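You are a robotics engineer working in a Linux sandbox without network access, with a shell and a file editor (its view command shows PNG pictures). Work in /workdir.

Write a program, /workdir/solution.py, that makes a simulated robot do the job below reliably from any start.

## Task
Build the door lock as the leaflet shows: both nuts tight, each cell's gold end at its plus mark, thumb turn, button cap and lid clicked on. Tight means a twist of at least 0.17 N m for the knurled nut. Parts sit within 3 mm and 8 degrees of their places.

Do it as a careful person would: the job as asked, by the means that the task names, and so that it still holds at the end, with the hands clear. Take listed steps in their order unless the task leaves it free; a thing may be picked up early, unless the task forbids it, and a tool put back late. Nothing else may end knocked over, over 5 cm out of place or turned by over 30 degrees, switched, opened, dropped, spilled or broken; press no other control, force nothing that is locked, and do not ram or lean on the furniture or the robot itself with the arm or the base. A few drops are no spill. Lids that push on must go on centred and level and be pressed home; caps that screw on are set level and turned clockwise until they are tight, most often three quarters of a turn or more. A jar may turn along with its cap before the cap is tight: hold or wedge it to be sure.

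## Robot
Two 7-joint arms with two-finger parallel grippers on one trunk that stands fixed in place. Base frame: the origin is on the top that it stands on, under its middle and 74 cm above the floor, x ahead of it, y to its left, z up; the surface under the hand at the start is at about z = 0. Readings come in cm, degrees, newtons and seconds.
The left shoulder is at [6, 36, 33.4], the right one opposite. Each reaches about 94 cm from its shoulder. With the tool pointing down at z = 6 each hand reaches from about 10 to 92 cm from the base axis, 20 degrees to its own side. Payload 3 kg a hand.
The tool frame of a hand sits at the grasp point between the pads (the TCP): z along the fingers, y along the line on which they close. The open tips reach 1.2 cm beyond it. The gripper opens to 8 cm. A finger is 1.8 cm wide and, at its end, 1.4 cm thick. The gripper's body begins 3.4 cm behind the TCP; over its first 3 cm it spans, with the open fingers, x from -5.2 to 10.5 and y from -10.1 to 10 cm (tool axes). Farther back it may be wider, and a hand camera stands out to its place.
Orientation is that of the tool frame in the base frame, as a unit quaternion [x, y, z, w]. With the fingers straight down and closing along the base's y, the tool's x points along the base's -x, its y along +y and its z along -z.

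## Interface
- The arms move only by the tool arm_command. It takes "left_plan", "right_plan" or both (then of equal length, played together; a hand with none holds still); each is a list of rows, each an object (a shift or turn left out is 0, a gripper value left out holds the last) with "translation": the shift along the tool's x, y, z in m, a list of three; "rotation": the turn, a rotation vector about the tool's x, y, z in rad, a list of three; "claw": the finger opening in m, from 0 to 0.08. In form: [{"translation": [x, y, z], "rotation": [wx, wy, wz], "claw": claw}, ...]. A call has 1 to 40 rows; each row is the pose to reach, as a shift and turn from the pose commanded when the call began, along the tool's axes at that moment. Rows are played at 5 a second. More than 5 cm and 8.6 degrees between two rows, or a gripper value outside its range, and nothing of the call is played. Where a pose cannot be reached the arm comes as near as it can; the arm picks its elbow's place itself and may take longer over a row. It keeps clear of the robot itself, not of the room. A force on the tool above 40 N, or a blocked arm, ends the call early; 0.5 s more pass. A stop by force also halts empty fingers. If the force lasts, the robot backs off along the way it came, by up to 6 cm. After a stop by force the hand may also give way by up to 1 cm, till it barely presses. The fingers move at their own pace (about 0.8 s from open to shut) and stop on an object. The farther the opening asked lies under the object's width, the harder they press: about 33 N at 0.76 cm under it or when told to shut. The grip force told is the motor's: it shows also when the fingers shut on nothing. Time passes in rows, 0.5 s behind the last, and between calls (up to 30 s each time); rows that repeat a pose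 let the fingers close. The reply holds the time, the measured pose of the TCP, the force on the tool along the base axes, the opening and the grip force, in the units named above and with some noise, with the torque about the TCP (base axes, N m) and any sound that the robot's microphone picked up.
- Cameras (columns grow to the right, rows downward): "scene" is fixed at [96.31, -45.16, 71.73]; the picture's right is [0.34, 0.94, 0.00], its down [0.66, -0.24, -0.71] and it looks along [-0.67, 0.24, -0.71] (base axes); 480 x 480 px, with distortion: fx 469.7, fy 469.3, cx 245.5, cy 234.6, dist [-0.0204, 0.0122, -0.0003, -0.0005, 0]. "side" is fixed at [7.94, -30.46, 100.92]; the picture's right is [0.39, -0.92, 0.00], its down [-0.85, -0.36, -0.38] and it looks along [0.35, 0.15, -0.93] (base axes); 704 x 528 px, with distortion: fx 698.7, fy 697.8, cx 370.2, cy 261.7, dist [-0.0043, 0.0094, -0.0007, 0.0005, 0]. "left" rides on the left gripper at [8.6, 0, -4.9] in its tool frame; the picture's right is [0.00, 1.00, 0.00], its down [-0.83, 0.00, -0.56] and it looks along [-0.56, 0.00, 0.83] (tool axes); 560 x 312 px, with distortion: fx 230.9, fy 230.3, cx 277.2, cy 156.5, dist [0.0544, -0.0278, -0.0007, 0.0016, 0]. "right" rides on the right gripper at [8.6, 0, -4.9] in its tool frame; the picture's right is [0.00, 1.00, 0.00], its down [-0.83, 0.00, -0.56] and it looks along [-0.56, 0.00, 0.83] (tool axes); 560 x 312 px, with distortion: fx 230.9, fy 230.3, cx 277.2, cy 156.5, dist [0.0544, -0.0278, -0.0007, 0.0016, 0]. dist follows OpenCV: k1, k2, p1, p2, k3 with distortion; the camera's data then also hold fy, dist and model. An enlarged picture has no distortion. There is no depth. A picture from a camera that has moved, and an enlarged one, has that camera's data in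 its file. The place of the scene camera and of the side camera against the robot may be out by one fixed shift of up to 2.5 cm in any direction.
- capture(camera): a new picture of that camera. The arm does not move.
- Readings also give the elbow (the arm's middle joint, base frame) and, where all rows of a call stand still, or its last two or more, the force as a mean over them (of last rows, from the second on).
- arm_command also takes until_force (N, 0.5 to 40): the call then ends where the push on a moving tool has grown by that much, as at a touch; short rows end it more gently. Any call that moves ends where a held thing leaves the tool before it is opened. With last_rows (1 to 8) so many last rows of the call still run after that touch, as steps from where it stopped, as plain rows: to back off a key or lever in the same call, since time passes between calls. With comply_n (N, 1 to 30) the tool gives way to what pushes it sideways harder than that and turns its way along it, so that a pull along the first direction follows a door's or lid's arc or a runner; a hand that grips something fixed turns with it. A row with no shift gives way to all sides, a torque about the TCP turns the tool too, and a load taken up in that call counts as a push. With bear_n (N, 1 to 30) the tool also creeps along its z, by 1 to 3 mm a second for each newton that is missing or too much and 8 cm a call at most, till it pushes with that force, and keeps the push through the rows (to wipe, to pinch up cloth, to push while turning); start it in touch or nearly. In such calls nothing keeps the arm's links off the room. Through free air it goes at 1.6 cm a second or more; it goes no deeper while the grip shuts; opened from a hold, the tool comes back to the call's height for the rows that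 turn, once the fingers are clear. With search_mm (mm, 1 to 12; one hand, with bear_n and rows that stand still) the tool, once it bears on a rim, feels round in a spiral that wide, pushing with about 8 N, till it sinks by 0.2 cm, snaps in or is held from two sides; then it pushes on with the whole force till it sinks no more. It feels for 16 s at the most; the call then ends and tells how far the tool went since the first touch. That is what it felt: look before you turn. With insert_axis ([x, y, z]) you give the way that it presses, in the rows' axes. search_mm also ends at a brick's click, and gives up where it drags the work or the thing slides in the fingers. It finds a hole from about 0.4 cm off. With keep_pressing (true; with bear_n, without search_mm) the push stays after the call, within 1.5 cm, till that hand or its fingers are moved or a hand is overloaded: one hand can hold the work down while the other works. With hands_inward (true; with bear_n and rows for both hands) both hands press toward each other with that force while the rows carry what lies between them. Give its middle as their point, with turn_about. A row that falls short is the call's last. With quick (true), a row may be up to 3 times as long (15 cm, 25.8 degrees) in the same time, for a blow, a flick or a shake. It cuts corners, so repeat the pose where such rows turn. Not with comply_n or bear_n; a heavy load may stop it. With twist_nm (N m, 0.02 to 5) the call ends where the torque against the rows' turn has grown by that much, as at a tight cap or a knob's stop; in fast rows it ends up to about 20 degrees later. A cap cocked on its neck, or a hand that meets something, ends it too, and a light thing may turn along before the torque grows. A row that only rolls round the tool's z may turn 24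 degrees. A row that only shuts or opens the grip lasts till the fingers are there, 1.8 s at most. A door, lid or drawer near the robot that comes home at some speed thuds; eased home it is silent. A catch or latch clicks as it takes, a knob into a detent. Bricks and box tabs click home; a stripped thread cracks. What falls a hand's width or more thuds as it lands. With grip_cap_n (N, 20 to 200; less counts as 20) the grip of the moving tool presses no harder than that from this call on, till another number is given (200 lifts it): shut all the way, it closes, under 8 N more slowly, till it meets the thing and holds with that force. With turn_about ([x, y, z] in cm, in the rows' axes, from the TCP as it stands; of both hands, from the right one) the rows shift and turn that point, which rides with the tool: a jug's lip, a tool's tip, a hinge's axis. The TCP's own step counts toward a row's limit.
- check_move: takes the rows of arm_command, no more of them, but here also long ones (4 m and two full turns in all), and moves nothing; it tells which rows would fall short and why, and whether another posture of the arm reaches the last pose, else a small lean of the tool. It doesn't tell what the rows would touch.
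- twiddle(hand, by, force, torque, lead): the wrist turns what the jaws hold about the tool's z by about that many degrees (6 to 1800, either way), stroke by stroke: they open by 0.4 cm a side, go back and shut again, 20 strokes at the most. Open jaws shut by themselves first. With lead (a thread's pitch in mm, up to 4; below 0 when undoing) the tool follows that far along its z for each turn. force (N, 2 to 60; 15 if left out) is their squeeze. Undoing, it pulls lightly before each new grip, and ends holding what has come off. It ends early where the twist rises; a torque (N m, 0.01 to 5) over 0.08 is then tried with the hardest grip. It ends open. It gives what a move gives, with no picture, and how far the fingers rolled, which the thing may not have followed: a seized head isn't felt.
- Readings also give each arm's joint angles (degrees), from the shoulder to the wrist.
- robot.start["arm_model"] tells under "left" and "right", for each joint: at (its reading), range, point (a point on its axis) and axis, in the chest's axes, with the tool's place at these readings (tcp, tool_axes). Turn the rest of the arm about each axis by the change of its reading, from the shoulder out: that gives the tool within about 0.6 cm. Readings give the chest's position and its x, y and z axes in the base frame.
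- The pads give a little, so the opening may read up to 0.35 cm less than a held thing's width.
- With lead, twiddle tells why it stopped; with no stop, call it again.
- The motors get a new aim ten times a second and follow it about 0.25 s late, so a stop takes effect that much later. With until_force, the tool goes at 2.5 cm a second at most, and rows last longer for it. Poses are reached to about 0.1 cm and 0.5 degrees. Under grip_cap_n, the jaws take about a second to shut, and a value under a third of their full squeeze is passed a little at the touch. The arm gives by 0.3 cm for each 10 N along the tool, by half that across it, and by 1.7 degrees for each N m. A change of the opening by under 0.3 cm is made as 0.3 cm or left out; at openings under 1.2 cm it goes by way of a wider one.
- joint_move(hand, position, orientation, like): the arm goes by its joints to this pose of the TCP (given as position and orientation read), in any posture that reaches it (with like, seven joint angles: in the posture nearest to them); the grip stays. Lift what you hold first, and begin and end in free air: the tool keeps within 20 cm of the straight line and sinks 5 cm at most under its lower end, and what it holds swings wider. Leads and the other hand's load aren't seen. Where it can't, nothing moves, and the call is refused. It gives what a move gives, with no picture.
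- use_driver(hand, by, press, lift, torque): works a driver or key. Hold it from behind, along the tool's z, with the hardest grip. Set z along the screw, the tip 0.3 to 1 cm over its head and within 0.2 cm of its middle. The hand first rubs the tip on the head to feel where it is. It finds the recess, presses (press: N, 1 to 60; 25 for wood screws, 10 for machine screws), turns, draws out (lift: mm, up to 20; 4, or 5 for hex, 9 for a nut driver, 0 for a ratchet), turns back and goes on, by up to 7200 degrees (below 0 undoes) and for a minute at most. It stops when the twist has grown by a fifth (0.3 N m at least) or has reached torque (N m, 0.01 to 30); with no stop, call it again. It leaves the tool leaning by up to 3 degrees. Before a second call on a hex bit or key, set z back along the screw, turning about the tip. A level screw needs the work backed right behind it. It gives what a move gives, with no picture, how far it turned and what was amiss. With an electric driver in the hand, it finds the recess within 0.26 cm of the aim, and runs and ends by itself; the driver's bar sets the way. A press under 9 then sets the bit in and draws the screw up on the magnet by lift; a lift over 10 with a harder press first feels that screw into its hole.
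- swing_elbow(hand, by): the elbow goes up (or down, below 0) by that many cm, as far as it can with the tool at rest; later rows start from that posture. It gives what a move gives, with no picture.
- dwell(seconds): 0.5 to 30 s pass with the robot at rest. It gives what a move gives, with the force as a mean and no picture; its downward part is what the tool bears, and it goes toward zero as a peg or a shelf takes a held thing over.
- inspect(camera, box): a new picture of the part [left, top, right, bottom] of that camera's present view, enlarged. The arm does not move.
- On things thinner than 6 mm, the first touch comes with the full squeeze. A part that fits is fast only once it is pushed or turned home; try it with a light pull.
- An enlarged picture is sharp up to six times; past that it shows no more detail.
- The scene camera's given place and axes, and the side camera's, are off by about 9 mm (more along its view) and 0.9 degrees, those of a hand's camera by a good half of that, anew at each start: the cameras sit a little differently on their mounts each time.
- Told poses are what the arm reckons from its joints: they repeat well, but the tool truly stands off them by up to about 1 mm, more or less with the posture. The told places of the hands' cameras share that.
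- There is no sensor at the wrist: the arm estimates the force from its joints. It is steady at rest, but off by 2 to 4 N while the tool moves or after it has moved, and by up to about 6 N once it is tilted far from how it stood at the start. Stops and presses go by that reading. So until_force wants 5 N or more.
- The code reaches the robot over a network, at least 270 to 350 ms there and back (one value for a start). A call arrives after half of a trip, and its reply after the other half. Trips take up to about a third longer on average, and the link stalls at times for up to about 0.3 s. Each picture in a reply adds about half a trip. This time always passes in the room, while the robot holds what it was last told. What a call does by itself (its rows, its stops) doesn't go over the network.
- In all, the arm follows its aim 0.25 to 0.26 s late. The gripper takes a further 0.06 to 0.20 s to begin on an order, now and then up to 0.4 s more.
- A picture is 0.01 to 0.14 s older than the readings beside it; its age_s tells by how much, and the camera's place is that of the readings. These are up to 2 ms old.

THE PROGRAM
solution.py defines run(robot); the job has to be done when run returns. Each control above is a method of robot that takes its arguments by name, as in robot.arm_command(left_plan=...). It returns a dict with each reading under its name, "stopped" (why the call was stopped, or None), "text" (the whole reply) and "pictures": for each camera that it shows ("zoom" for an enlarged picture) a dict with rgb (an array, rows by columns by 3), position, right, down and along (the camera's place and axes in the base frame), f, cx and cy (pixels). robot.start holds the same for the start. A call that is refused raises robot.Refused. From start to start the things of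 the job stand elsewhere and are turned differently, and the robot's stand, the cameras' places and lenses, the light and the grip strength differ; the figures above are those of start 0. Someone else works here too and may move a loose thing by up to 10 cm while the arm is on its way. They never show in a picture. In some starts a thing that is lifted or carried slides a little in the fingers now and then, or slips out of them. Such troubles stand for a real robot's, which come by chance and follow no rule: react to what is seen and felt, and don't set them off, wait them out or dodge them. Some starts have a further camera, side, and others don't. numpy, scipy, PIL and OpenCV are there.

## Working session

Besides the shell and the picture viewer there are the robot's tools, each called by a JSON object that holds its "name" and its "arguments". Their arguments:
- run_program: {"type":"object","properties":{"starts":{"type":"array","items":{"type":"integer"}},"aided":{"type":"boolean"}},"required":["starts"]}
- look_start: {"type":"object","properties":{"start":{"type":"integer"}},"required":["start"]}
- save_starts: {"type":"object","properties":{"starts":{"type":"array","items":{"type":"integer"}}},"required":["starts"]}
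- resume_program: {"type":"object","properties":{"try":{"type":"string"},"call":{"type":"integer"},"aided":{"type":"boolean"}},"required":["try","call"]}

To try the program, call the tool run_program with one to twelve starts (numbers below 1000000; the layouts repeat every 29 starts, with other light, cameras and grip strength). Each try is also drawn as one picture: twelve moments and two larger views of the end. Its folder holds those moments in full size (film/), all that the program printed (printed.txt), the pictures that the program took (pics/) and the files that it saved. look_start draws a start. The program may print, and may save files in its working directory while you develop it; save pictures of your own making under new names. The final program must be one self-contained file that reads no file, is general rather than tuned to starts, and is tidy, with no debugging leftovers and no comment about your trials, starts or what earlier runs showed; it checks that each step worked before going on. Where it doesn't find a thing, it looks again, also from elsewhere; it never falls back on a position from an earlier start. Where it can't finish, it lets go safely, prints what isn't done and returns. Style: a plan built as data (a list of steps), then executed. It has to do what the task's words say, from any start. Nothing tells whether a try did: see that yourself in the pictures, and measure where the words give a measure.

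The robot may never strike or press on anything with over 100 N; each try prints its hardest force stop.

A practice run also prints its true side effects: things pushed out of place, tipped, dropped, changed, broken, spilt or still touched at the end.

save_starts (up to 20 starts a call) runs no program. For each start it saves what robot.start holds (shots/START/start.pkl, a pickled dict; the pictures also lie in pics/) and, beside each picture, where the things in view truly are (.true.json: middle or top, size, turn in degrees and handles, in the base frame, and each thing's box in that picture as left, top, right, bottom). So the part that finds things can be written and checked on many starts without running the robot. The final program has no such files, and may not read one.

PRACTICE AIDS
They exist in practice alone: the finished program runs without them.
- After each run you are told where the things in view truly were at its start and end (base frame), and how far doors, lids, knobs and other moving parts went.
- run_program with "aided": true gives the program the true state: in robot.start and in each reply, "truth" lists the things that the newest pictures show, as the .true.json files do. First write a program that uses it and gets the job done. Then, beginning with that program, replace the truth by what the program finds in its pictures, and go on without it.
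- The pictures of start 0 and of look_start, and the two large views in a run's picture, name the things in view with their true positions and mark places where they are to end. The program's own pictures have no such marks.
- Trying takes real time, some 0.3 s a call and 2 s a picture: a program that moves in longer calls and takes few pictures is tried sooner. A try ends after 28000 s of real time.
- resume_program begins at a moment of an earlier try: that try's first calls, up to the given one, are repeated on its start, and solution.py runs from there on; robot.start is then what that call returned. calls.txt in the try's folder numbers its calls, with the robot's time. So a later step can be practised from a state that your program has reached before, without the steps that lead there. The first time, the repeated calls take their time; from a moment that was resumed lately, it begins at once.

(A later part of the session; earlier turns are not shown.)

```bash
cd /workdir && cat src/g_carry.py src/h_look.py
```

```text
# ---------------------------------------------------------------- choosing hand, grip and posture

@dataclass
class Reach:
    """How a hand comes down to a part that stands, or is to stand, at `part`, and how far it can roll there."""
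    cost: float
    part: np.ndarray
    above: np.ndarray = None
    opening: float = 0.0
    roll: float = 0.0


@dataclass(eq=False)
class Carry:
    """One way to take a thing up and set it down. `hold` is the tool's pose in the thing's frame.

    A hand that cannot come right over the thing comes down `side` off it, and a closing finger sweeps the thing in.
    """
    cost: float
    hand: str
    thing: Thing
    hold: np.ndarray
    width: float
    take: Reach
    side: float = 0.0
    put: Reach = None
    direct: bool = False
    clicks: int = 0
    turned: float = 0.0


def raised(T, height):
    """The tool drawn back to this height, along its own axis unless that is too flat."""
    back = -T[:3, 2]
    way = np.r_[back[:2] / max(back[2], norm(back[:2])), 1]
    return shift(*way * (height - T[2, 3])) @ T


def lowest(tool, boxes):
    return tool[2, 3] + np.minimum(boxes[:, 0] * tool[2, :3], boxes[:, 1] * tool[2, :3]).sum(1).min()


def hand_gap(tool, boxes, points):
    """The least gap between the hand's boxes and the points or the table."""
    local = apply(inv(tool), points)
    local = local[(np.abs(local) < 13).all(1)]
    out = np.maximum(boxes[:, None, 0] - local, local - boxes[:, None, 1])
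    return min((norm(out.clip(0)) + out.max(-1).clip(None, 0)).min(initial=9), 3 * lowest(tool, boxes))


def holding(grip, yaw, lean=0.0, back=0.0):
    """The tool's pose in the frame of a thing on the table: leant, set back, and raised till the tips clear the table."""
    tool = pose(grip.centre, yaw) @ shift(back) @ POINTING_DOWN @ turn(y=lean) @ shift(z=grip.depth - TIP)
    return shift(z=max(0, 0.22 - lowest(tool, hand_boxes(grip.width + 1.8)[3:]))) @ tool


@cache
def holds(kind, grip, lean, back):
    """The tool's poses for a grip and slant in which the pads still meet the full width, and the hand meets nothing else."""
    def span(tool):
        x, y, z = apply(inv(tool), kind.skin).T
        between_pads = y[(np.abs(x) < 0.8) & (z < TIP - 0.2)]
        return np.ptp(between_pads) if len(between_pads) else 0

    found = []
    for yaw in (yaw for yaw in grip.yaws if yaw < kind.period):
        tools = (shift(z=up) @ holding(grip, yaw, lean, back) for up in np.arange(0, 0.8, 0.1))
        tool = next((tool for tool in tools if hand_gap(tool, hand_boxes(grip.width + 0.7), kind.skin) > 0.1), None)
        if tool is not None and span(tool) > max(span(holding(grip, yaw)) - 0.05, grip.width - 0.4):
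            found.append(tool)
    return found


# Ways to come at a thing, the plainest first: lean, set back, and the share of the spare opening that is swept.
SLANTS = ((0, 0, 0), (15, 0, 0), (0, 0.45, 0), (15, 0.45, 0), (25, 0, 0), (25, 0.6, 0), (35, 0, 0), (35, 0.5, 0), (25, 1.2, 0),
          (45, 0, 0), (45, 0.5, 0), (0, 0, 1), (15, 0, 1), (25, 0, 1), (53, 0, 0), (53, 0.5, 0), (35, 0, 1), (45, 0, 1))


def either_way(lean, back, sweep):
    return sorted({(way * lean, way * back, side) for way in (1, -1) for side in (sweep, -sweep)})


class Planner:
    def __init__(self, room, bench):
        self.room, self.bench = room, bench
        self.failed = []

    def shun(self, carry):
        """Makes later plans differ from one that did not work."""
        self.failed += [(carry.hand, reach.part @ carry.hold) for reach in (carry.take, carry.put)]

    def descent(self, hand, tool, height):
        """The cost of the best way straight down to a tool pose, and the postures at its start and end."""
        best = np.inf, None, None
        if len(self.room.choices(hand, tool)[0]):
            choices, costs = self.room.choices(hand, raised(tool, height))
            for q, cost in zip(choices[:18:3], costs[:18:3]):
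                if cost < best[0] - 1:
                    way = follow(hand, q, tool, 3)
                    best = min(best, (self.room.strain(hand, way).max(), q, way[-1]), key=lambda option: option[0])
        return best

    def free_roll(self, hand, q, tool, boxes, points):
        """How far the hand can roll on from a posture, in steps of ROUND."""
        angles = np.arange(0, 151, ROUND)
        strains = self.room.strain(hand, q + np.outer(angles, np.eye(7)[6]))
        free = [strain < np.inf and hand_gap(tool @ turn(z=a), boxes, points) > 0.1 for a, strain in zip(angles, strains)]
        return ROUND * ((free + [False]).index(False) - 1)

    def reach(self, hand, thing, at, hold, width, spares, sink=0.0, side=0.0):
        """The best Reach to a thing at a pose, among the turns in which the thing looks the same.

        A thing that is to `sink` on a thread needs room for the hand to roll, down to that depth.
        """
        points = self.bench.skin(at[:3, 3], 12 + abs(side), [thing])
        swept, hold = apply(hold @ shift(y=side) @ inv(hold), thing.kind.skin), hold @ shift(y=side)
        best = Reach(np.inf, at)
        for yaw in np.arange(0, 360, thing.kind.period if tilt_of(at) < 3 else 360):
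            part = at @ pose(yaw=yaw)
            if side and cdist(apply(part, swept[::3]), points).min(initial=1) < 0.3:
                continue
            gaps = [hand_gap(part @ hold, hand_boxes(width + spare, width), points) for spare in spares]
            spare, gap = next(((s, g) for s, g in zip(spares, gaps) if g > 0.4), (spares[-1], gaps[-1]))
            crowding = 0.6 / gap + (spare < spares[0]) if gap > 0.03 else np.inf
            crowding += 4 * sum(h == hand and norm(untwist(inv(T) @ part @ hold) * [8, 8, 8, 1, 1, 1]) < 25 for h, T in self.failed)
            if crowding + 2 < best.cost:
                (cost, above, down), roll = self.descent(hand, part @ hold, thing.kind.lift + 2 * abs((part @ hold)[2, 0])), 0
                if sink and cost + crowding < best.cost:
                    roll = self.free_roll(hand, down, shift(z=-sink) @ part @ hold, hand_boxes(width + spare), points)
                    cost += 500 / roll - 3 if roll > 40 else np.inf
                if cost + crowding < best.cost:
                    best = Reach(cost + crowding, part, above, width + spare, roll)
        return best

    def takes(self, thing, at, grips, slants, hands=HANDS):
        """Every way to take a thing up from a pose, as Carry with no place to go."""
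        found = []
        for grip, (lean, back, sweep), hand in itertools.product(grips, slants, hands):
            side = sweep * (3.5 - grip.width / 2)
            for hold in holds(thing.kind, grip, lean, back):
                take = self.reach(hand, thing, at, hold, grip.width, (8 - grip.width,) if side else (1.8, 1.2, 0.7), side=side)
                if take.cost < np.inf:
                    extra = abs(lean) / 8 + 2 * abs(back) + abs(side) + 2 * (grip is not thing.kind.grips[0])
                    found.append(Carry(take.cost + extra, hand, thing, hold, grip.width, take, side))
        return sorted(found, key=lambda carry: carry.cost)

    def deliver(self, takes, goal, sink=0.0):
        """The best of these ways to take a thing that also sets it down at the goal."""
        best = None
        for take in takes:
            if best is None or take.cost + 2 < best.cost:
                put = self.reach(take.hand, take.thing, goal, take.hold, take.width, (0.9, 0.5), sink)
                if take.cost + put.cost < (np.inf if best is None else best.cost):
                    best = replace(take, cost=take.cost + put.cost, put=put)
        return best

    def fitting(self, step, seat):
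        """The hands, grips and slants with which a part can be brought to its seat; the hand leans only where it must."""
        thing = Thing(step.kind, seat)
        for leans in [(0,)] if step.finish else [(0,), (15, -15)]:
            ways = [(hand, grip, (lean, 0, 0)) for hand in HANDS for grip in thing.kind.grips for lean in leans if grip.fits
                    and any(self.reach(hand, thing, seat, hold, grip.width, (0.5,), step.sink).cost < np.inf
                            for hold in holds(thing.kind, grip, lean, 0))]
            if ways:
                return ways
        return []

    def direct(self, step, thing, at, seat, ways):
        """A Carry from a pose straight to the seat."""
        takes = [take for hand, grip, slant in ways for take in self.takes(thing, at, [grip], [slant], [hand])]
        carry = self.deliver(sorted(takes, key=lambda carry: carry.cost), seat, step.sink)
        return carry and replace(carry, direct=True)

    def shut_in(self, step, earlier):
        """The loose parts for a step that no hand could take with ease once the earlier steps are done."""
        base = self.bench.first(BASE)
        grown = Planner(self.room, Bench([base, *(Thing(done.kind, base.at @ done.seat) for done in earlier)]))
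        return [thing for thing in self.bench.loose(step.kind) if not thing.fallen
                and not any(grown.takes(thing, thing.at, thing.kind.grips, either_way(*slant)) for slant in SLANTS[:4])]

    def free_spots(self, thing, margin=2):
        """Clear places on the table near the base, the best for both hands first."""
        base = self.bench.first(BASE).at
        spots = apply(base, list(itertools.product(range(-42, 43, 3), range(-15, 19, 3), [0])))
        others = self.bench.skin(base[:3, 3], 70, [thing])
        clear = np.minimum(cdist(spots[:, :2], others[::3, :2]).min(1), spots[:, 0] - 18) - thing.kind.radius
        awkward = sum(np.abs(norm((spots - s)[:, :2]) - 50) for s in SHOULDER.values()) / 6 - np.minimum(clear, 6)
        chosen = []
        for k in np.argsort(awkward):
            if clear[k] > margin and all(norm(spots[k] - spot) > 7 for spot in chosen):
                chosen.append(spots[k])
        return chosen

    def relay(self, step, thing, seat, ways):
        """A Carry to a free place from which the thing can be taken to its seat."""
        found = []
        for slant in SLANTS:
            found += self.takes(thing, thing.at, thing.kind.grips, either_way(*slant))
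            takes, best = sorted(found, key=lambda carry: carry.cost)[:6], None
            if takes and takes[0].cost > 11 + slant[0] / 5 and slant != SLANTS[-1]:
                continue
            for count, spot in enumerate(self.free_spots(thing)[:12] if takes else []):
                for yaw in np.arange(0, thing.kind.period, 45):
                    there = pose(spot, yaw + yaw_of(seat))
                    first = self.deliver(takes, there)
                    if first and (best is None or first.cost + 6 < best.cost):
                        second = self.direct(step, thing, there, seat, ways)
                        if second and (best is None or first.cost + second.take.cost < best.cost):
                            best = replace(first, cost=first.cost + second.take.cost)
                if best and best.cost < 16 + 3 * count:
                    break
            if best:
                return best
            found = [take for take in found if take not in takes]
        return None

    def tipped(self, take):
        """The pose over the origin in which a thing held like this is best let go to come upright, and its cost."""
        options = []
        for lean in range(-32, 65, 4):
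            tool = tool_at((0, 0, 0), 0, lean)
            at = tool @ inv(take.hold)
            bottom = apply(at, take.thing.kind.points)[:, 2].min()
            height = max(-bottom, 0.3 - lowest(tool, hand_boxes(take.width + 1)))
            fall = 4 * (bottom + height) + 2 * (apply(at, take.thing.kind.middle)[2] + height)
            options.append((tilt_of(at @ take.thing.kind.rest) / 3 + fall + abs(lean) / 20, shift(*-at[:2, 3], height) @ at))
        return min(options, key=lambda option: option[0])

    def righting(self, thing):
        """A Carry to a free place that turns a fallen thing as far toward upright as the table lets the hand lean."""
        slants = [(lean, back * np.sign(lean), 0) for lean in (-24, -15, 15, 30, 40) for back in (0, -0.4)]
        takes = self.takes(thing, thing.at, thing.kind.grips, [(0, 0, 0), *slants])
        options = sorted(((take, *self.tipped(take)) for take in takes), key=lambda option: option[0].cost / 3 + option[1])
        spots = self.free_spots(thing, 5)[:8]
        for take, _, at in options[:12]:
            carries = list(filter(None, (self.deliver([take], pose(spot, yaw) @ at)
                                         for spot in spots for yaw in range(0, 360, 45))))
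            if carries:
                return min(carries, key=lambda carry: carry.cost)
        return None

    def aside(self, carry):
        """The same Carry, to a free place on the table or else back to where it began."""
        spots = self.free_spots(carry.thing)
        ways = (self.deliver([replace(carry, cost=0)], pose(spot, yaw))
                for spot in spots for yaw in np.arange(0, carry.thing.kind.period, 90))
        return next(filter(None, ways), replace(carry, put=carry.take))


# ---------------------------------------------------------------- looking round

LOOSE = sorted((RACK, *PARTS), key=lambda kind: -kind.radius)


class Station:
    """The robot at its table: moves the hands about and keeps track of what lies where."""

    def __init__(self, robot):
        self.room, self.bench = Room(), Bench()
        self.link = Link(robot, self.room)
        self.arms = {hand: Arm(hand, self.link, self.room) for hand in HANDS}
        self.surveyed = False

    @property
    def base(self):
        return self.bench.first(BASE)

    # -- moving

    def rise(self, arm, height=CLEAR_HEIGHT):
        """Draws the hand back from the work, gently at first."""
        if arm.at[2, 3] < height - 0.5:
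            start, end = arm.aim[2, 3], height + 2 * abs(arm.aim[2, 0])
            levels = start + np.cumsum([GENTLE] * 4 + [1.2] + [2.5] * 8)
            arm.path([raised(arm.aim, level) for level in (*levels[levels < end], end)])

    def waits(self, hand):
        return np.abs(JOINT_WEIGHT * (self.room.posture[hand] - self.room.parked[hand])).max() < 15

    def park(self, arm):
        if not self.waits(arm.name):
            self.rise(arm)
            arm.travel(self.room.parked[arm.name])

    def go(self, arm, posture):
        if not arm.load:
            self.rise(arm)
        self.park(self.arms[OTHER[arm.name]])
        arm.travel(posture)

    def go_look(self, point, distances, hands=HANDS, yaws=range(0, 360, 45), leans=(30, 15, 0)):
        """Brings a hand's camera over a point, and gives that arm."""
        options = []
        for hand, distance, lean, yaw in itertools.product(hands, distances, leans, yaws):
            tool = tool_at((0, 0, 0), yaw + yaw_of(self.base.at), lean)
            tool = shift(*(point - apply(tool @ MOUNT, [0, 0, distance]))) @ tool
            q, cost = self.room.choices(hand, tool)
            if len(q):
                options.append((cost[0] + (yaw % 180 > 0) + abs(leans[0] - lean) / 8 + 3 * self.waits(hand), hand, q[0]))
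        if not options:
            raise Trouble('no hand can look there')
        _, hand, q = min(options, key=lambda option: option[0])
        self.go(self.arms[hand], q)
        return self.arms[hand]

    # -- seeing

    def view(self, arm, picture, thing):
        """A picture with the solids that may hide parts of a thing in it."""
        return picture, [*self.bench.solids(thing.xy, thing.kind.radius + 10, [thing]),
                         *placed(finger_solids(arm.width), picture.tool)]

    def in_sight(self, arm, picture, points, without=()):
        """Which points show well in a hand's picture."""
        eye = picture.at[:3, 3]
        local = apply(inv(picture.at), points)
        clear = picture.inside(picture.pixels(local), 3) & (norm(local[:, :2]) < 1.4 * local[:, 2])
        clear &= norm((points - eye)[:, :2]) < 1.3 * (eye - points)[:, 2]
        solids = [*self.bench.solids(eye, 99, without), *self.room.tall, *placed(finger_solids(arm.width), picture.tool)]
        clear[clear] = ~blocked(eye, points[clear], solids) & ~self.room.hides(eye, points[clear], arm.name)
        return clear

    def shows(self, arm, picture, thing):
        """The share of a thing's top that would show in the picture; none if the picture's border cuts it."""
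        if not picture.inside(picture.project(thing.surround(0))).all():
            return 0.0
        top = apply(thing.at, np.vstack(list(probes(thing.kind)[0].values())) + [0, 0, 0.05])
        return self.in_sight(arm, picture, top, [thing]).mean()

    def examine(self, arm, thing, margin=1.0):
        """Takes a close look at where a thing is thought to be and sets its pose right; tells whether it is there."""
        picture = arm.close_up(thing.surround(margin + thing.strayed / 2))
        kinds = sorted(thing.kind.part.lies if thing.strayed else [thing.kind], key=lambda kind: kind is not thing.kind)
        LAST[:] = []
        guess = pose((*thing.xy, self.bench.ground(thing)), yaw_of(thing.at))
        found = identify(self.view(arm, picture, thing), kinds, guess, thing in self.bench.things)
        trace('examine', thing.kind.name, thing.at[:3, 3], yaw_of(thing.at), found and round(tilt_of(found[0].rest)), [f'{tilt_of(k.rest):.0f}:{e:.2f}/{s:.2f}' for k, e, s, *_ in LAST], truly(self.link, thing.kind.part, found[1] @ found[0].rest if found else thing.at))
        if found:
            thing.kind, thing.at = found
        return bool(found)

    def notice(self, arm):
        """Forgets the things that have left their places in the hand's view, and adds those that are lacking."""
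        picture = arm.picture()
        for thing in [t for t in self.bench.things if t.kind.part in PARTS and not t.fitted]:
            unlike = likeness(picture, thing.kind, thing.at) < 0.4 or abs(thing.at[2, 3] - self.bench.ground(thing)) > 0.3
            if unlike and self.shows(arm, picture, thing) > 0.9 and not self.examine(arm, thing):
                self.bench.forget(thing)
        eye = picture.at[:3, 3]
        picture.account_for([*self.bench.solids(eye, 99), *self.room.tall, *placed(finger_solids(arm.width), picture.tool)])
        for part in filter(self.bench.lacks, LOOSE):
            hits = [(score + 0.1 * (kind is part), Thing(kind, at)) for kind in (part.lies if self.surveyed else [part])
                    for score, at in spot(picture, kind, eye, 1.3 * eye[2], self.bench.lacks(part) + 2,
                                          usable=lambda points: self.in_sight(arm, picture, points)) if score > 0.36]
            tried = []
            for score, thing in sorted(hits, key=lambda hit: -hit[0]):
                if (self.bench.lacks(part) and all(norm(thing.xy - xy) > 1.2 for xy in tried) and self.bench.has_room(thing)
                        and self.shows(arm, picture, thing) > 0.75):
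                    tried.append(thing.xy)
                    trace('  hit', part.name, tilt_of(thing.kind.rest), score)
                    thing.strayed = self.surveyed
                    if self.examine(arm, thing) and self.bench.has_room(thing):
                        self.bench.things.append(thing)
                        picture.account_for(thing.solids)
        return picture

    def search(self, kinds, around):
        """Looks over the table, near a point first and then again from other heights, till none of these kinds is lacking."""
        grid = apply(self.base.at, list(itertools.product(range(-66, 67, 3), range(-33, 43, 3), [0.7])))
        grid = grid[~blocked(np.array([*self.base.xy, 999]), grid, self.base.solids + self.room.tall)]
        grid = grid[cdist(grid, list(SHOULDER.values())).min(1) < 95]
        for distances in ((30, 35), (23, 40)):
            unseen = grid
            while len(unseen) > len(grid) / 60 and any(map(self.bench.lacks, kinds)):
                worth = (cdist(unseen, unseen) < 18) @ np.exp(-norm(unseen[:, :2] - around[:2]) / 20)
                target = unseen[worth.argmax()]
                unseen = unseen[norm(unseen - target) > 6]
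                with suppress(Trouble):
                    arm = self.go_look(target, distances)
                    trace('station', arm.name, apply(inv(self.base.at), target), self.link.readings['t'])
                    unseen = unseen[~self.in_sight(arm, self.notice(arm), unseen)]

    # -- getting to know the place

    def survey(self):
        """Finds the base, the leaflet and the parts, and tells at which end of each slot the plus mark is."""
        leaflet = self.find_base()
        for arm in sorted(self.arms.values(), key=lambda arm: self.waits(arm.name)):
            plus_ends = next(filter(None, (self.calibrate(arm, way) for way in (0, 15, 30))), None)
            if not plus_ends:
                raise Trouble(f'the {arm.name} camera does not show the base clearly')
            self.notice(arm)
        self.room.tall = [LEAFLET_STAND.moved(self.base.at @ leaflet)]
        self.search(LOOSE, self.base.xy)
        self.surveyed = True
        return plus_ends

    def find_base(self):
        """Finds the base in any picture and makes sure of it from above; tells the leaflet's pose in its frame."""
        pictures, guesses = [Picture(data) for data in self.link.robot.start['pictures'].values()], []
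        for attempt in range(6):
            guesses += [hit for picture in pictures for hit in spot(picture, BASE, (35, 0), 55)[:1]]
            guesses.sort(key=lambda hit: hit[0])
            trace('base', [round(g[0], 2) for g in guesses])
            pictures = []
            with suppress(Trouble):
                if not guesses or guesses[-1][0] < 0.65 - 0.05 * attempt:
                    pictures = self.draw_back(15 * attempt)
                    continue
                guess = guesses.pop()[1]
                self.bench.things = [Thing(BASE, guess, True)]
                self.room.furnish(guess, BEHIND_BASE.moved(guess))
                pictures = [self.go_look(apply(guess, [0, 13, 0]), (38, 44), yaws=range(10 * attempt, 360, 45)).picture()]
                base = self.locate(pictures[0], BASE, guess, 6)
                leaflet = self.locate(pictures[0], LEAFLET, base @ shift(y=26), 12)
                trace('leaflet', untwist(inv(base) @ leaflet))
                self.base.at = base
                self.room.furnish(base, LEAFLET_STAND.moved(leaflet))
                return inv(base) @ leaflet
        raise Trouble('the base and the leaflet are not to be found')

    def draw_back(self, swing):
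        """Takes the hands up and outward, and gives new pictures from all cameras."""
        for arm in self.arms.values():
            arm.travel(folded(arm.q[0] + swing * np.sign(SHOULDER[arm.name][1]), *FOLDS[3]))
        return [Picture(self.link.call('capture', camera=name)['pictures'][name]) for name in self.link.robot.start['pictures']]

    def locate(self, picture, kind, guess, reach):
        """The pose of a large thing that stands within reach of a guess and is turned about the same."""
        hiding = placed(finger_solids(8), picture.tool)
        fits = [(*fit([(picture, hiding)], kind.solids, at, (3, 2, 0.3, 1, 1, 4), kind.radius / 12), score)
                for score, at in spot(picture, kind, guess[:3, 3], reach, 2, yaw_of(guess) + np.arange(-10, 11, 5))]
        trace('locate', kind.name, [(untwist(inv(guess) @ f[0])[[0, 1, 5]].round(1).tolist(), round(f[1], 2), round(f[2], 2)) for f in fits])
        at, edges, colours = max(fits, key=lambda item: item[1] * item[2], default=(None, 0, 0))
        if edges < 0.45 or colours < 0.3:
            raise Trouble(f'the {kind.name} is not in view')
        return pose((*at[:2, 3], 0), yaw_of(at))

    def calibrate(self, arm, way):
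        """Finds how the camera sits on the hand, from the fingers and the level base, and reads the plus marks."""
        with suppress(Trouble):
            self.go_look(self.base.at[:3, 3], (23, 27), [arm.name], range(way, 360, 45))
            arm.grip(7)
            whole = arm.picture()
            arm.mount, _ = mount_by_fingers(whole, arm.width)
            whole.at = whole.tool @ MOUNT @ arm.mount
            base = self.locate(whole, BASE, self.base.at, 5)
            holder, works = (arm.close_up(apply(base, [(x * side, y, 2) for x in (0, 11) for y in (-6, 6)])) for side in (-1, 1))
            marks = arm.close_up(apply(arm.at, np.vstack([m.points for m in finger_marks(arm.width)])))
            views = [(picture, placed(finger_solids(arm.width), picture.tool)) for picture in (whole, holder, works)]
            for _ in range(3):
                arm.mount, fingers = mount_by_fingers(marks, arm.width, arm.mount)
                for picture, _ in views:
                    picture.at = picture.tool @ MOUNT @ arm.mount
                seen, edges = fit(views, BASE.solids, base, (1, 1, 1, 2, 2, 3))
                arm.mount = mount_by_base(whole, seen)
                base = whole.tool @ MOUNT @ arm.mount @ inv(whole.at) @ seen
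            gold = [[sample(shade(holder, 'gold'), holder.project(apply(seen, plus_mark(slot, end)))[None]).mean()
                     for end in (1, -1)] for slot in SLOTS]
            lead = np.array(gold) @ [1, -1]
            trace('calibrated', arm.name, untwist(arm.mount), base[:3, 3], yaw_of(base), seen[2, 3], fingers, edges, lead)
            if fingers > 0.35 and edges > 0.6 and np.abs(lead).min() > 0.25:
                self.base.at = pose((*base[:2, 3], 0), yaw_of(base))
                return np.sign(lead).tolist()
        return None
```

```bash
cd /workdir && cat src/j_work.py
```

```text
# ---------------------------------------------------------------- handling the parts
# How far a pose may be off its guess, along and about the axes.

LYING = (0.4, 0.4, 0.04, 0.05, 0.05, 5)
STANDING = (0.2, 0.2, 0.15, 0.05, 0.05, 0.3)
HELD_LEVEL = (0.5, 0.1, 0.5, 0.1, 0.1, 2)
HELD_TILTED = (0.5, 0.1, 0.5, 2, 12, 3)
SEATED = (0.3, 0.3, 0.3, 3, 3, 4)
SPIRAL = np.array([(r * np.cos(84 * r), r * np.sin(84 * r), -0.18) for r in 0.34 * np.sqrt(np.linspace(0, 1, 75))])
NUT_TORQUE_NM = (0.21, 0.3)
NUT_LEAD = 0.1 / 360


class Builder(Station):
    """Carries out the steps.

    `carry` is what a hand holds now, with the hold as last seen; `tried` is the newest plan, and `seated` the one that
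    has brought the present step's part into its seat.
    """

    def __init__(self, robot):
        super().__init__(robot)
        self.planner = Planner(self.room, self.bench)
        self.carry = self.tried = self.seated = None

    def persist(self, step, work, tries):
        """Repeats work on a step till it is done; after a trouble it clears the hands and looks for what has gone."""
        self.planner.failed, self.seated = [], None
        for _ in range(tries):
            self.tried = None
            try:
                self.clear_hands()
                while self.bench.gaps:
                    self.search(PARTS, self.bench.gaps.pop())
                if work():
                    return True
            except Trouble as trouble:
                print(f'Trouble with the {step.kind.name}: {trouble}.')
                if self.tried:
                    self.planner.shun(self.tried)
        return False

    def make_way(self, steps):
        """Moves the parts that the growing lock would shut in to a better place, while it is still low."""
        def fetch(step, earlier):
            self.room.daring = 0.0
            carry = self.plan(step, self.planner.shut_in(step, earlier), early=True)
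            if carry:
                self.take(carry)
                self.set_down(sure=True)
            return not carry

        for k, step in enumerate(steps):
            self.persist(step, partial(fetch, step, steps[:k]), 5)

    def do(self, step):
        if not self.persist(step, partial(self.advance, step), 20):
            raise Impasse(f'the {step.kind.name} could not be fitted')

    def advance(self, step):
        """Brings a step's part to a better place on the table, or into its seat; tells whether it is fitted."""
        if self.seated and self.seated.thing in self.bench.things:
            self.go(self.arms[self.seated.hand], self.seated.put.above)
            return self.finish(step, self.seated)
        for _ in range(2):
            if not self.bench.loose(step.kind):
                self.search([step.kind], self.base.xy)
            things = self.bench.loose(step.kind)
            carry = self.plan(step, things)
            if carry:
                break
            for thing in things:
                self.bench.forget(thing)
        else:
            raise Impasse(f'no hand can take the {step.kind.name}' if things else f'the {step.kind.name} is not to be found')
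        self.take(carry)
        if not carry.direct:
            return self.set_down(sure=not carry.thing.fallen)
        self.seated = self.fit_in(step)
        return self.finish(step, self.seated)

    def plan(self, step, things, early=False):
        """A Carry for one of these things: to the seat, or else, or if it is too early, to a better place on the table."""
        seat = self.base.at @ step.seat @ shift(z=step.stop)
        for daring in (0.0, 0.8, 1.6) if things else ():
            self.room.daring = daring
            ways = self.planner.fitting(step, seat)
            direct = (self.planner.direct(step, thing, thing.at, seat, ways) for thing in things if not (early or thing.fallen))
            other = (self.planner.righting(thing) if thing.fallen else self.planner.relay(step, thing, seat, ways)
                     for thing in sorted(things, key=lambda thing: thing.fallen))
            self.tried = min(filter(None, direct), key=lambda carry: carry.cost, default=None) or next(filter(None, other), None)
            if self.tried:
                carry = self.tried; trace('==', step.kind.name, 'direct' if carry.direct else 'righting' if carry.thing.fallen else 'relay', carry.hand, carry.cost, carry.width, np.degrees(np.arccos(-carry.hold[2, 2])), self.link.readings['t'], 'daring', self.room.daring, 'early' * early)
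                return self.tried
        return None

    # -- taking and putting

    def take(self, carry):
        arm, thing, kind = self.arms[carry.hand], carry.thing, carry.thing.kind

        def confirm():
            if thing in self.bench.things and not self.examine(arm, thing):
                self.bench.forget(thing)
            if thing not in self.bench.things or thing.kind is not kind or norm(apply(thing.at - carry.take.part, kind.points)).max() > 2:
                raise Trouble('it does not lie as it did')

        self.go(arm, carry.take.above)
        arm.grip(carry.take.opening)
        thing.at = carry.take.part
        self.notice(arm)
        confirm()
        hold = carry.hold @ shift(y=carry.side)
        tool = thing.at @ hold
        self.approach(arm, raised(tool, max(thing.points[:, 2].max() + TIP + 1, tool[2, 3] + 2.5)))
        if thing.strayed:
            confirm()
        view = self.view(arm, arm.close_up(thing.surround(0.3)), thing)
        at, edges = fit([view], thing.kind.solids, thing.at, LYING)
        trace('near', untwist(inv(thing.at) @ at), edges, truly(self.link, kind.part, at @ kind.rest))
        if edges < 0.35:
            self.bench.forget(thing)
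            raise Trouble('it is not under the hand')
        thing.at, tool = at, at @ hold
        if hand_gap(tool, hand_boxes(carry.take.opening), self.bench.skin(thing.xy, 12, [thing])) < -0.1:
            raise Trouble('there is no room for the fingers')
        self.approach(arm, tool)
        width = arm.grip(0)
        self.carry = replace(carry, width=width)
        arm.load = max(EMPTY_HAND, norm(apply(inv(carry.hold), thing.kind.points)).max() + 1)
        trace('grip', untwist(inv(tool) @ arm.at), width, carry.width, arm.reading('grip_force'))
        if not -0.2 - 0.14 * carry.width < width - carry.width < 0.3:
            self.let_go(arm, carry.take.opening, at)
            raise Trouble('the fingers did not get it right')
        self.rise(arm, thing.kind.lift)

    def approach(self, arm, goal):
        if arm.line(goal, 0.5, until_force=12):
            raise Trouble('the hand met something')

    def look_in_hand(self, arm):
        """Sets the hold right by a picture, since a part may lie off the middle or slide in the fingers."""
        carry, thing = self.carry, self.carry.thing
        if abs(arm.width - carry.width) > 0.2 + 0.1 * carry.width:
            raise Trouble('it has slipped')
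        thing.at = arm.at @ inv(carry.hold)
        view = self.view(arm, arm.close_up(thing.surround(0.5)), thing)
        tool, solids = view[0].tool, placed(thing.kind.solids, inv(carry.hold))
        level, tilted = (max((fit([view], solids, tool, spread, 0.5, tool @ shift(z=slid)) for slid in (0, 0.45)),
                             key=lambda found: found[1]) for spread in (HELD_LEVEL, HELD_TILTED))
        seen, edges = tilted if tilted[1] > level[1] + 0.08 else level
        trace('in hand', untwist(inv(tool) @ level[0]), level[1], untwist(inv(tool) @ tilted[0]), tilted[1], arm.width)
        if edges < 0.4:
            raise Trouble('it lies askew in the fingers')
        carry.hold = carry.hold @ inv(seen) @ tool

    def let_go(self, arm, opening, at):
        self.carry.thing.at, self.carry, arm.load = at, None, 0.0
        arm.release(opening)

    def set_down(self, sure):
        """Puts the held thing on the table. Unless it is sure to stay as it is put, it has to be found again."""
        arm, thing, put = self.arms[self.carry.hand], self.carry.thing, self.carry.put
        self.go(arm, put.above)
        with suppress(Trouble):
            self.look_in_hand(arm)
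        goal = put.part @ self.carry.hold
        self.approach(arm, shift(z=1.5) @ goal)
        arm.line(shift(z=-0.1) @ goal, 0.2, until_force=8)
        trace('set down', (arm.at - goal)[:3, 3], arm.reading('force'))
        self.let_go(arm, put.opening, put.part)
        if not sure:
            self.bench.forget(thing)
        self.rise(arm)

    def clear_hands(self):
        """Puts aside what a hand still holds, or notes that it has gone."""
        if self.carry:
            arm, thing = self.arms[self.carry.hand], self.carry.thing
            if arm.grip(0) < 0.3:
                trace('DROPPED', thing.kind.name, arm.at[:3, 3], [(T[:3, 3].round(1).tolist(), t) for T, t in true_now(self.link, thing.kind.part)])
                self.let_go(arm, 3, pose((*arm.at[:2, 3], 0)))
                self.bench.forget(thing)
            else:
                self.rise(arm, thing.kind.lift)
                self.carry = self.planner.aside(self.carry)
                self.set_down(sure=False)

    # -- fitting

    def host(self, step):
        """What the step's part is set on, and that thing's pose in the base's frame."""
        return (self.bench.first(COVER), COVER_SEAT) if step.kind is CAP else (self.base, np.eye(4))

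    def fit_in(self, step):
        """Brings the held part into its seat, lets it go and gives the Carry that did so."""
        carry, arm = self.carry, self.arms[self.carry.hand]
        host, home = self.host(step)
        self.go(arm, carry.put.above)
        carry.clicks = self.link.clicks
        for _ in range(2):
            place = self.line_up(arm, step, host, inv(self.base.at @ home) @ carry.put.part)
            if self.lower(arm, step, place):
                break
            arm.line(shift(z=step.entry + 0.5) @ arm.aim)
        else:
            raise Trouble('it does not go into its seat')
        if step.sink:
            place[:2, 3] = (arm.at @ inv(carry.hold))[:2, 3]
            self.stroke(arm, place, carry)
        self.let_go(arm, carry.put.opening, shift(z=-step.stop) @ place)
        carry.thing.fitted = True
        return carry

    def line_up(self, arm, step, host, seat):
        """Holds the part near its seat, sees both in one view and brings it over the seat; tells where to let it go."""
        over = shift(z=step.entry - step.stop)
        tool = shift(z=1.3) @ over @ host.at @ seat @ self.carry.hold
        aside = next((x for x in np.arange(2 * step.kind.radius - 7.6, 0, -1.5) if arm.can_reach(tool @ shift(-x))), 0)
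        arm.line(tool @ shift(-aside))
        self.look_in_hand(arm)
        seen, edges = fit([self.view(arm, arm.picture(), host)], host.kind.solids, host.at, STANDING)
        trace('host', untwist(inv(host.at) @ seen), edges)
        place = (seen if edges > 0.35 else host.at) @ seat
        place = pose(place[:3, 3], yaw_of(place))
        if aside:
            arm.line(shift(z=1.3) @ over @ place @ self.carry.hold)
        self.approach(arm, shift(z=0.4) @ over @ place @ self.carry.hold)
        trace('over seat', untwist(inv(arm.aim) @ arm.at), arm.reading('force'))
        return place

    def lower(self, arm, step, place):
        """Lowers the part by feel; where it catches, slides it round in a spiral. Tells whether it got down."""
        goal, level, pieces = place @ self.carry.hold, np.inf, []
        off = np.zeros(3)
        while True:
            stopped = arm.line(shift(*off[:2], -0.1) @ goal, 0.12, until_force=8)
            off = (arm.at - goal)[:3, 3]
            trace('down', stopped, off, arm.reading('force'), truly(self.link, step.kind, place))
            if arm.width < 0.3:
                raise Trouble('it has slipped')
            if off[2] < step.slack:
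                arm.line(shift(*off) @ goal)
                return True
            if off[2] < level - 0.1:
                level, pieces = off[2], np.array_split(off * [level < np.inf, level < np.inf, 1] + SPIRAL, 5)
            if not pieces:
                return False
            stopped = arm.path([shift(*point) @ goal for point in pieces.pop(0)], until_force=14)
            off = (arm.at - goal)[:3, 3]
            trace('slid', stopped, off, arm.reading('force'))

    def finish(self, step, carry):
        """Makes a seated part fast, draws the hand back and looks at the result."""
        arm, fast = self.arms[carry.hand], True
        if step.finish == 'screw':
            fast = self.screw(arm, step, carry)
        elif step.finish:
            fast = all(self.press(arm, carry.thing, spot, carry.clicks + (step.finish == 'click')) for spot in step.spots)
        self.rise(arm)
        host, home = self.host(step)
        seat = inv(self.base.at @ home) @ shift(z=-step.stop) @ carry.put.part
        carry.thing.at = host.at @ seat
        arms = itertools.chain([arm], (self.go_look(carry.thing.at[:3, 3], (distance,)) for distance in (22, 30)))
        if not any(self.is_seated(looking, carry.thing, host, seat) for looking in arms):
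            self.bench.forget(carry.thing)
            raise Trouble('it is not in its seat')
        if not fast:
            raise Trouble('it is not fast')
        return True

    def press(self, arm, thing, spot, clicks):
        """Presses a part with the shut fingertips; tells whether it went down and the clicks have been heard."""
        top = tool_at(apply(thing.at, [0, spot, thing.kind.height + TIP]), yaw_of(arm.aim @ POINTING_DOWN))
        over = shift(z=1.2) @ top
        if arm.width > 0.3:
            arm.line(raised(arm.aim, over[2, 3]))
            arm.grip(0)
        arm.line(over, 1)
        for across, force in ((0, 24), (0.4, 30), (-0.4, 30), (0, 35)):
            arm.line(top @ shift(across, 0, 1.5), 0.1, until_force=force)
            down = (arm.at - top)[2, 3] < 0.32 and self.link.clicks >= clicks
            trace('pressed', (arm.at - top)[:3, 3], arm.reading('force'), self.link.clicks - clicks, truly(self.link, thing.kind, thing.at))
            arm.line(over)
            if down:
                return True
        return False

    def stroke(self, arm, nut, carry):
        """Turns the gripped nut clockwise about its axis; tells by how much, and whether it stalled."""
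        start, roll = arm.aim, carry.put.roll
        stalled = arm.path([nut @ pose((0, 0, -angle * NUT_LEAD), -angle) @ inv(nut) @ start
                            for angle in np.linspace(0, roll, 2 + int(roll / 8))[1:]],
                           twist_nm=float(np.clip(0.009 * arm.reading('grip_force'), *NUT_TORQUE_NM)))
        turned = untwist(inv(start) @ arm.at)[5]
        carry.turned += turned
        trace('stroke', turned, stalled, (arm.at - nut)[:3, 3], arm.reading('force'), arm.reading('ft_torque'), arm.width, truly(self.link, NUT, nut))
        return turned, stalled

    def screw(self, arm, step, carry):
        """Turns the nut down stroke by stroke; tells whether it stands the twist, with fresh grips as well."""
        nut, stalls, limit = carry.thing.at, 0, carry.turned + 1.5 * step.sink / NUT_LEAD
        arm.grip(carry.put.opening)
        while carry.turned < limit:
            height = max(step.sink - carry.turned * NUT_LEAD, 0)
            start = shift(z=height) @ nut @ holding(NUT.grips[0], 0)
            arm.roll(untwist(inv(arm.aim) @ start)[5])
            arm.line(start)
            held = arm.grip(0) > NUT.grips[0].width - 0.7
            turned, stalled = self.stroke(arm, nut, carry) if held else (0, False)
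            stalls = stalled * (1 + stalls * (turned < 30))
            arm.grip(carry.put.opening)
            if not held or stalls >= (2 if height < 0.07 else 5):
                trace('screwed', carry.turned, stalls, self.link.readings['t'])
                return held
        return False

    def is_seated(self, arm, thing, host, seat):
        """Whether a close look shows a part in its seat on the host, and the right way round."""
        picture = arm.close_up(thing.surround(4))
        seen, _ = fit([self.view(arm, picture, host)], host.kind.solids, host.at, STANDING, 0.25)
        at, edges = fit([self.view(arm, picture, thing)], thing.kind.solids, seen @ seat, SEATED)
        off = untwist(inv(seen @ seat) @ at)
        colours, reversed_colours = (likeness(picture, thing.kind, at @ way) for way in EITHER_WAY)
        trace('seated', off, edges, colours, reversed_colours, truly(self.link, thing.kind, host.at @ seat))
        return edges > 0.45 and colours > max(0.35, reversed_colours - 0.15) and np.all(np.abs(off) < (0.5, 0.5, 0.6, 7, 7, 8))


def run(robot):
    builder = B[0] = Builder(robot)
    left = leaflet_steps((1, 1, 1, 1))
    try:
        left = leaflet_steps(builder.survey())
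        builder.make_way(left)
        while left:
            builder.do(left[0])
            left.pop(0)
    except (Trouble, Impasse) as trouble:
        print(f'Stopped: {trouble}.')
    with suppress(Trouble):
        builder.clear_hands()
    for arm in builder.arms.values():
        with suppress(Trouble):
            builder.park(arm)
    print('Not done: ' + ', '.join(step.kind.name for step in left) if left else 'The lock is built.')
```

```bash
cd /workdir && ls runs | tail -14 && cat summ.py mkresume.py exp/resume.py grab.py lib.py ed.py && grep -h DROPPED runs/033*/trace.txt | cut -c1-200
```

```text
031_start7
032_start7
033_start10
033_start11
033_start13
033_start15
033_start16
033_start18
033_start20
033_start22
033_start27
033_start28
033_start8
033_start9
import sys,glob,re,collections
for d in sorted(glob.glob(f'/workdir/runs/{int(sys.argv[1]):03d}_*')):
    try: T=open(d+'/trace.txt').read().splitlines()
    except FileNotFoundError: print(d,'no trace'); continue
    out=[]
    for l in T:
        m=re.match(r'(\d+): *(.*)',l)
        if not m: continue
        c,t=m.groups()
        if t.startswith('== '): w=re.match(r'== (.*) (direct|relay|righting) (\w)',t); out.append({'direct':'','relay':'>','righting':'^'}[w[2]]+w[1].replace('large ','L').replace('small ','S').replace('button ','').replace('thumb ','')+'@'+c*(w[2]=='righting'))
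        elif t.startswith('!! ') and 'can look there' not in t: out.append(f'[{c} {t[12:60]}]')
        elif t.startswith('DROPPED'): out.append(f'[{t[:90]}]')
        elif t.startswith('>>') and ('thud' in t or 'crack' in t or 'force' in t): out.append(f'[{c} {t[3:70]}]')
        elif t.startswith('screwed'): out.append('s'+t.split()[1][:-3])
        elif t.startswith(('END','Traceback')): out.append(f'{c}:{t[:14]}')
    print(d.split('/')[-1],' '.join(out).replace('@ ',' '),'|',open(d+'/printed.txt').read().strip().splitlines()[-1][:80],'\n')
"""mkresume.py run call [nsteps]: solution.py goes on from that call (hands free) of the run"""
from lib import *
import re,subprocess
run,call=sys.argv[1],int(sys.argv[2]); n=int(sys.argv[3]) if len(sys.argv)>3 else 99
L=load(run); e=L[max(c for c in L if c<=call)]; st=e['state']
if 'leaflet' not in st:
    m=re.findall(r'\d+: leaflet \[(.*)\]',open(f'runs/{run}/trace.txt').read())[-1]; st['leaflet']=twist(np.array(m.split(),float))
    st['tall']=state(e)[0].at@st['leaflet']
S=dict(things=[(a,T.tolist(),f,v) for a,T,f,v in st['things']],mount={h:m.tolist() for h,m in st['mount'].items()},tall=np.array(st['tall']).tolist(),call=call,n=n)
open('exp/_state.py','w').write('\nS0='+repr(S)+'\n')
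subprocess.run(['python','build.py','exp/dev.py','exp/_state.py','exp/resume.py','exp/full.py'])
print([(a,f) for a,T,f,v in st['things']])

def _survey(self):
    K={k.name:k for k in (BASE,RACK,*PARTS)}
    self.bench.things=[Thing(K[a].lies[v],np.array(T),f,v>0) for a,T,f,v in S0['things']]
    for h,m in S0['mount'].items(): self.arms[h].mount=np.array(m)
    self.room.furnish(self.base.at,LEAFLET_STAND.moved(np.array(S0['tall']))); self.surveyed=True
    return (1,-1,1,-1)
Station.survey=_survey
_steps=leaflet_steps
def leaflet_steps(ends):
    steps=_steps(ends); done=[a for a,T,f,v in S0['things'] if f][1:]
    return steps[len(done):][:S0['n']]
_run0=run
def run(robot):
    pics={h:robot.capture(camera=h)['pictures'][h] for h in HANDS}
    robot.start=dict(robot.dwell(seconds=0.5),pictures=pics); CALLS[0]=S0['call']+3
    _run0(robot)
from lib import *
# grab.py cols scale run:call ...  (raw pictures; +call draws overlay)
ims=[];C={}
for a in sys.argv[3:]:
    r,c=a.split(':'); L=C.setdefault(r,None) or load(r if '_' in r else int(r)); C={r:L}; k=float(sys.argv[2])
    ims.append(draw(L[int(c)],k) if c[0]=='+' else cv2.resize(pic(L[int(c)]).rgb[...,::-1],None,fx=k,fy=k,interpolation=cv2.INTER_CUBIC))
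montage(ims,'view/a.png',int(sys.argv[1]),1,sys.argv[3:])
import glob,pickle,sys,json,time
for _f in sorted(glob.glob('/workdir/src/?_*.py')): exec(compile(open(_f).read(),_f,'exec'))
from montage import montage
from truth import things as _things
KIND={'dead bolt':BOLT,'round buzzer':BUZZER,'worm motor':MOTOR,'large gear':LARGE_GEAR,'small gear':SMALL_GEAR,'circuit board':BOARD,'lock cover':COVER,'teal cell':CELL,'knurled nut':NUT,'thumb turn':TURN,'red button cap':CAP,'battery lid':LID}
def true_pose(t):
    k=KIND[t['name']]; T=pose((*t['centre'][:2],t['centre'][2]-t['size'][2]/2 if t['centre'][2]-t['size'][2]/2>.12 else 0),t['yaw'])
    return T@shift(-1.22+.1) if k is MOTOR else T
def true_things(s):
    th=_things(s); th=th.values() if isinstance(th,dict) else th
    return [(KIND[t['name']],true_pose(t)) for t in th if t['name'] in KIND]
def start(s): return pickle.load(open(f'/workdir/shots/{s}/start.pkl','rb'))
def overlay(pic,solids,T,hiding=(),k=1,gain=.7,im=None,colour=(255,0,255)):
    if im is None: im=cv2.resize((255*(pic.rgb[...,::-1]/255.)**gain).astype('u1'),None,fx=k,fy=k,interpolation=cv2.INTER_CUBIC)
    P,n=outline(pic,solids,T,hiding)
    for p in pic.project(apply(T,P)): cv2.circle(im,(int(((p[0]+.5)*k-.5)*16),int(((p[1]+.5)*k-.5)*16)),9,colour,-1,cv2.LINE_AA,4)
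    return im
KINDS={k.name:k for k in (BASE,CELL,BUZZER,BOLT,BOARD,MOTOR,LARGE_GEAR,SMALL_GEAR,COVER,NUT,CAP,TURN,LID,RACK,LEAFLET)}
def load(run):
    L=pickle.load(open(glob.glob(f'/workdir/runs/{run:03d}_*/log.pkl' if isinstance(run,int) else f'/workdir/runs/{run}/log.pkl')[0],'rb')); out={}
    for e in L: out[e['call']]=e
    return out
def pic(e,mount=None):
    p=Picture(dict(e['pic'],rgb=cv2.imdecode(e['pic']['rgb'],1)))
    if e['cam'] in HANDS: p.tool=p.told@inv(MOUNT); p.tool[:3,3]=e['read'][e['cam']+'_position']; p.at=p.tool@MOUNT@(e['state']['mount'][e['cam']] if mount is None else mount); p.opening=e['read'][e['cam']+'_gripper_width']
    return p
def state(e): return [Thing(KINDS[n].lies[v[0] if v else 0],T,f) for n,T,f,*v in e['state']['things']]
def draw(e,k=1,mount=None):
    p=pic(e,mount); th=[t for t in state(e) if t.kind is not LEAFLET]; im=None; F=placed(finger_solids(p.opening),p.tool) if e['cam'] in HANDS else []
    for t in th: im=overlay(p,t.kind.solids,t.at,[s for u in th if u is not t and norm(u.xy-t.xy)<20 for s in u.solids]+F,k,im=im)
    return overlay(p,finger_marks(p.opening),p.tool,(),k,im=im,colour=(0,255,255)) if F else im
def trace(*a): pass
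def sub(f,a,b,n=1):
    f='/workdir/'+f; s=open(f).read(); assert s.count(a)>=1,(f,a); open(f,'w').write(s.replace(a,b) if n==0 else s.replace(a,b,n))
def span(f,a,b,new):
    f='/workdir/'+f; s=open(f).read(); i=s.index(a); j=s.index(b,i) if b else len(s); open(f,'w').write(s[:i]+new+s[j:])
378: DROPPED board [37.41 8.47 13.11] [([38.4, 8.9, 0.0], 0)]
423: DROPPED motor [28.71 -19.85 7.78] [([28.5, -21.8, 1.6], 14)]
418: DROPPED cover [54.15 -52.00 11.81] [([53.3, -51.6, 0.0], 0)]
487: DROPPED nut [43.22 13.13 12.73] [([43.2, 14.2, 0.0], 0), ([36.7, -51.3, 0.0], 0)]
201: DROPPED cell [47.31 -1.00 12.74] [([26.3, -11.4, 1.6], 11), ([37.8, 7.6, 0.0], 0), ([50.3, -1.4, 0.0], 175), ([24.9, -10.2, 1.6], 15)]
219: DROPPED cell [37.65 4.38 13.28] [([26.3, -11.4, 1.6], 11), ([35.7, 4.5, 0.0], 16), ([50.3, -1.4, 0.0], 175), ([24.9, -10.2, 1.6], 15)]
468: DROPPED board [33.39 -22.39 13.15] [([33.4, -22.2, 2.9], 0)]
301: DROPPED cell [17.46 10.94 12.44] [([17.4, 11.0, 0.0], 0), ([27.5, -12.7, 1.6], 33), ([25.0, -10.2, 1.6], 23), ([26.2, -11.4, 1.6], 25)]
430: DROPPED nut [32.40 5.91 11.80] [([23.8, 7.6, 0.0], 0), ([31.3, 12.8, 0.3], 90)]
485: DROPPED nut [38.86 24.60 12.64] [([39.0, 25.4, 5.3], 90), ([31.3, 12.8, 0.3], 90)]
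290: DROPPED board [69.61 38.90 9.94] [([69.8, 39.0, 0.0], 0)]
312: DROPPED cell [39.38 -2.42 12.60] [([36.9, 3.3, 0.0], 161), ([46.5, -5.6, 0.0], 0), ([25.5, -9.8, 1.6], 19), ([46.3, -12.7, 0.0], 0)]
1072: DROPPED button cap [39.47 -30.54 12.32] [([35.9, -28.5, 0.0], 180)]
```

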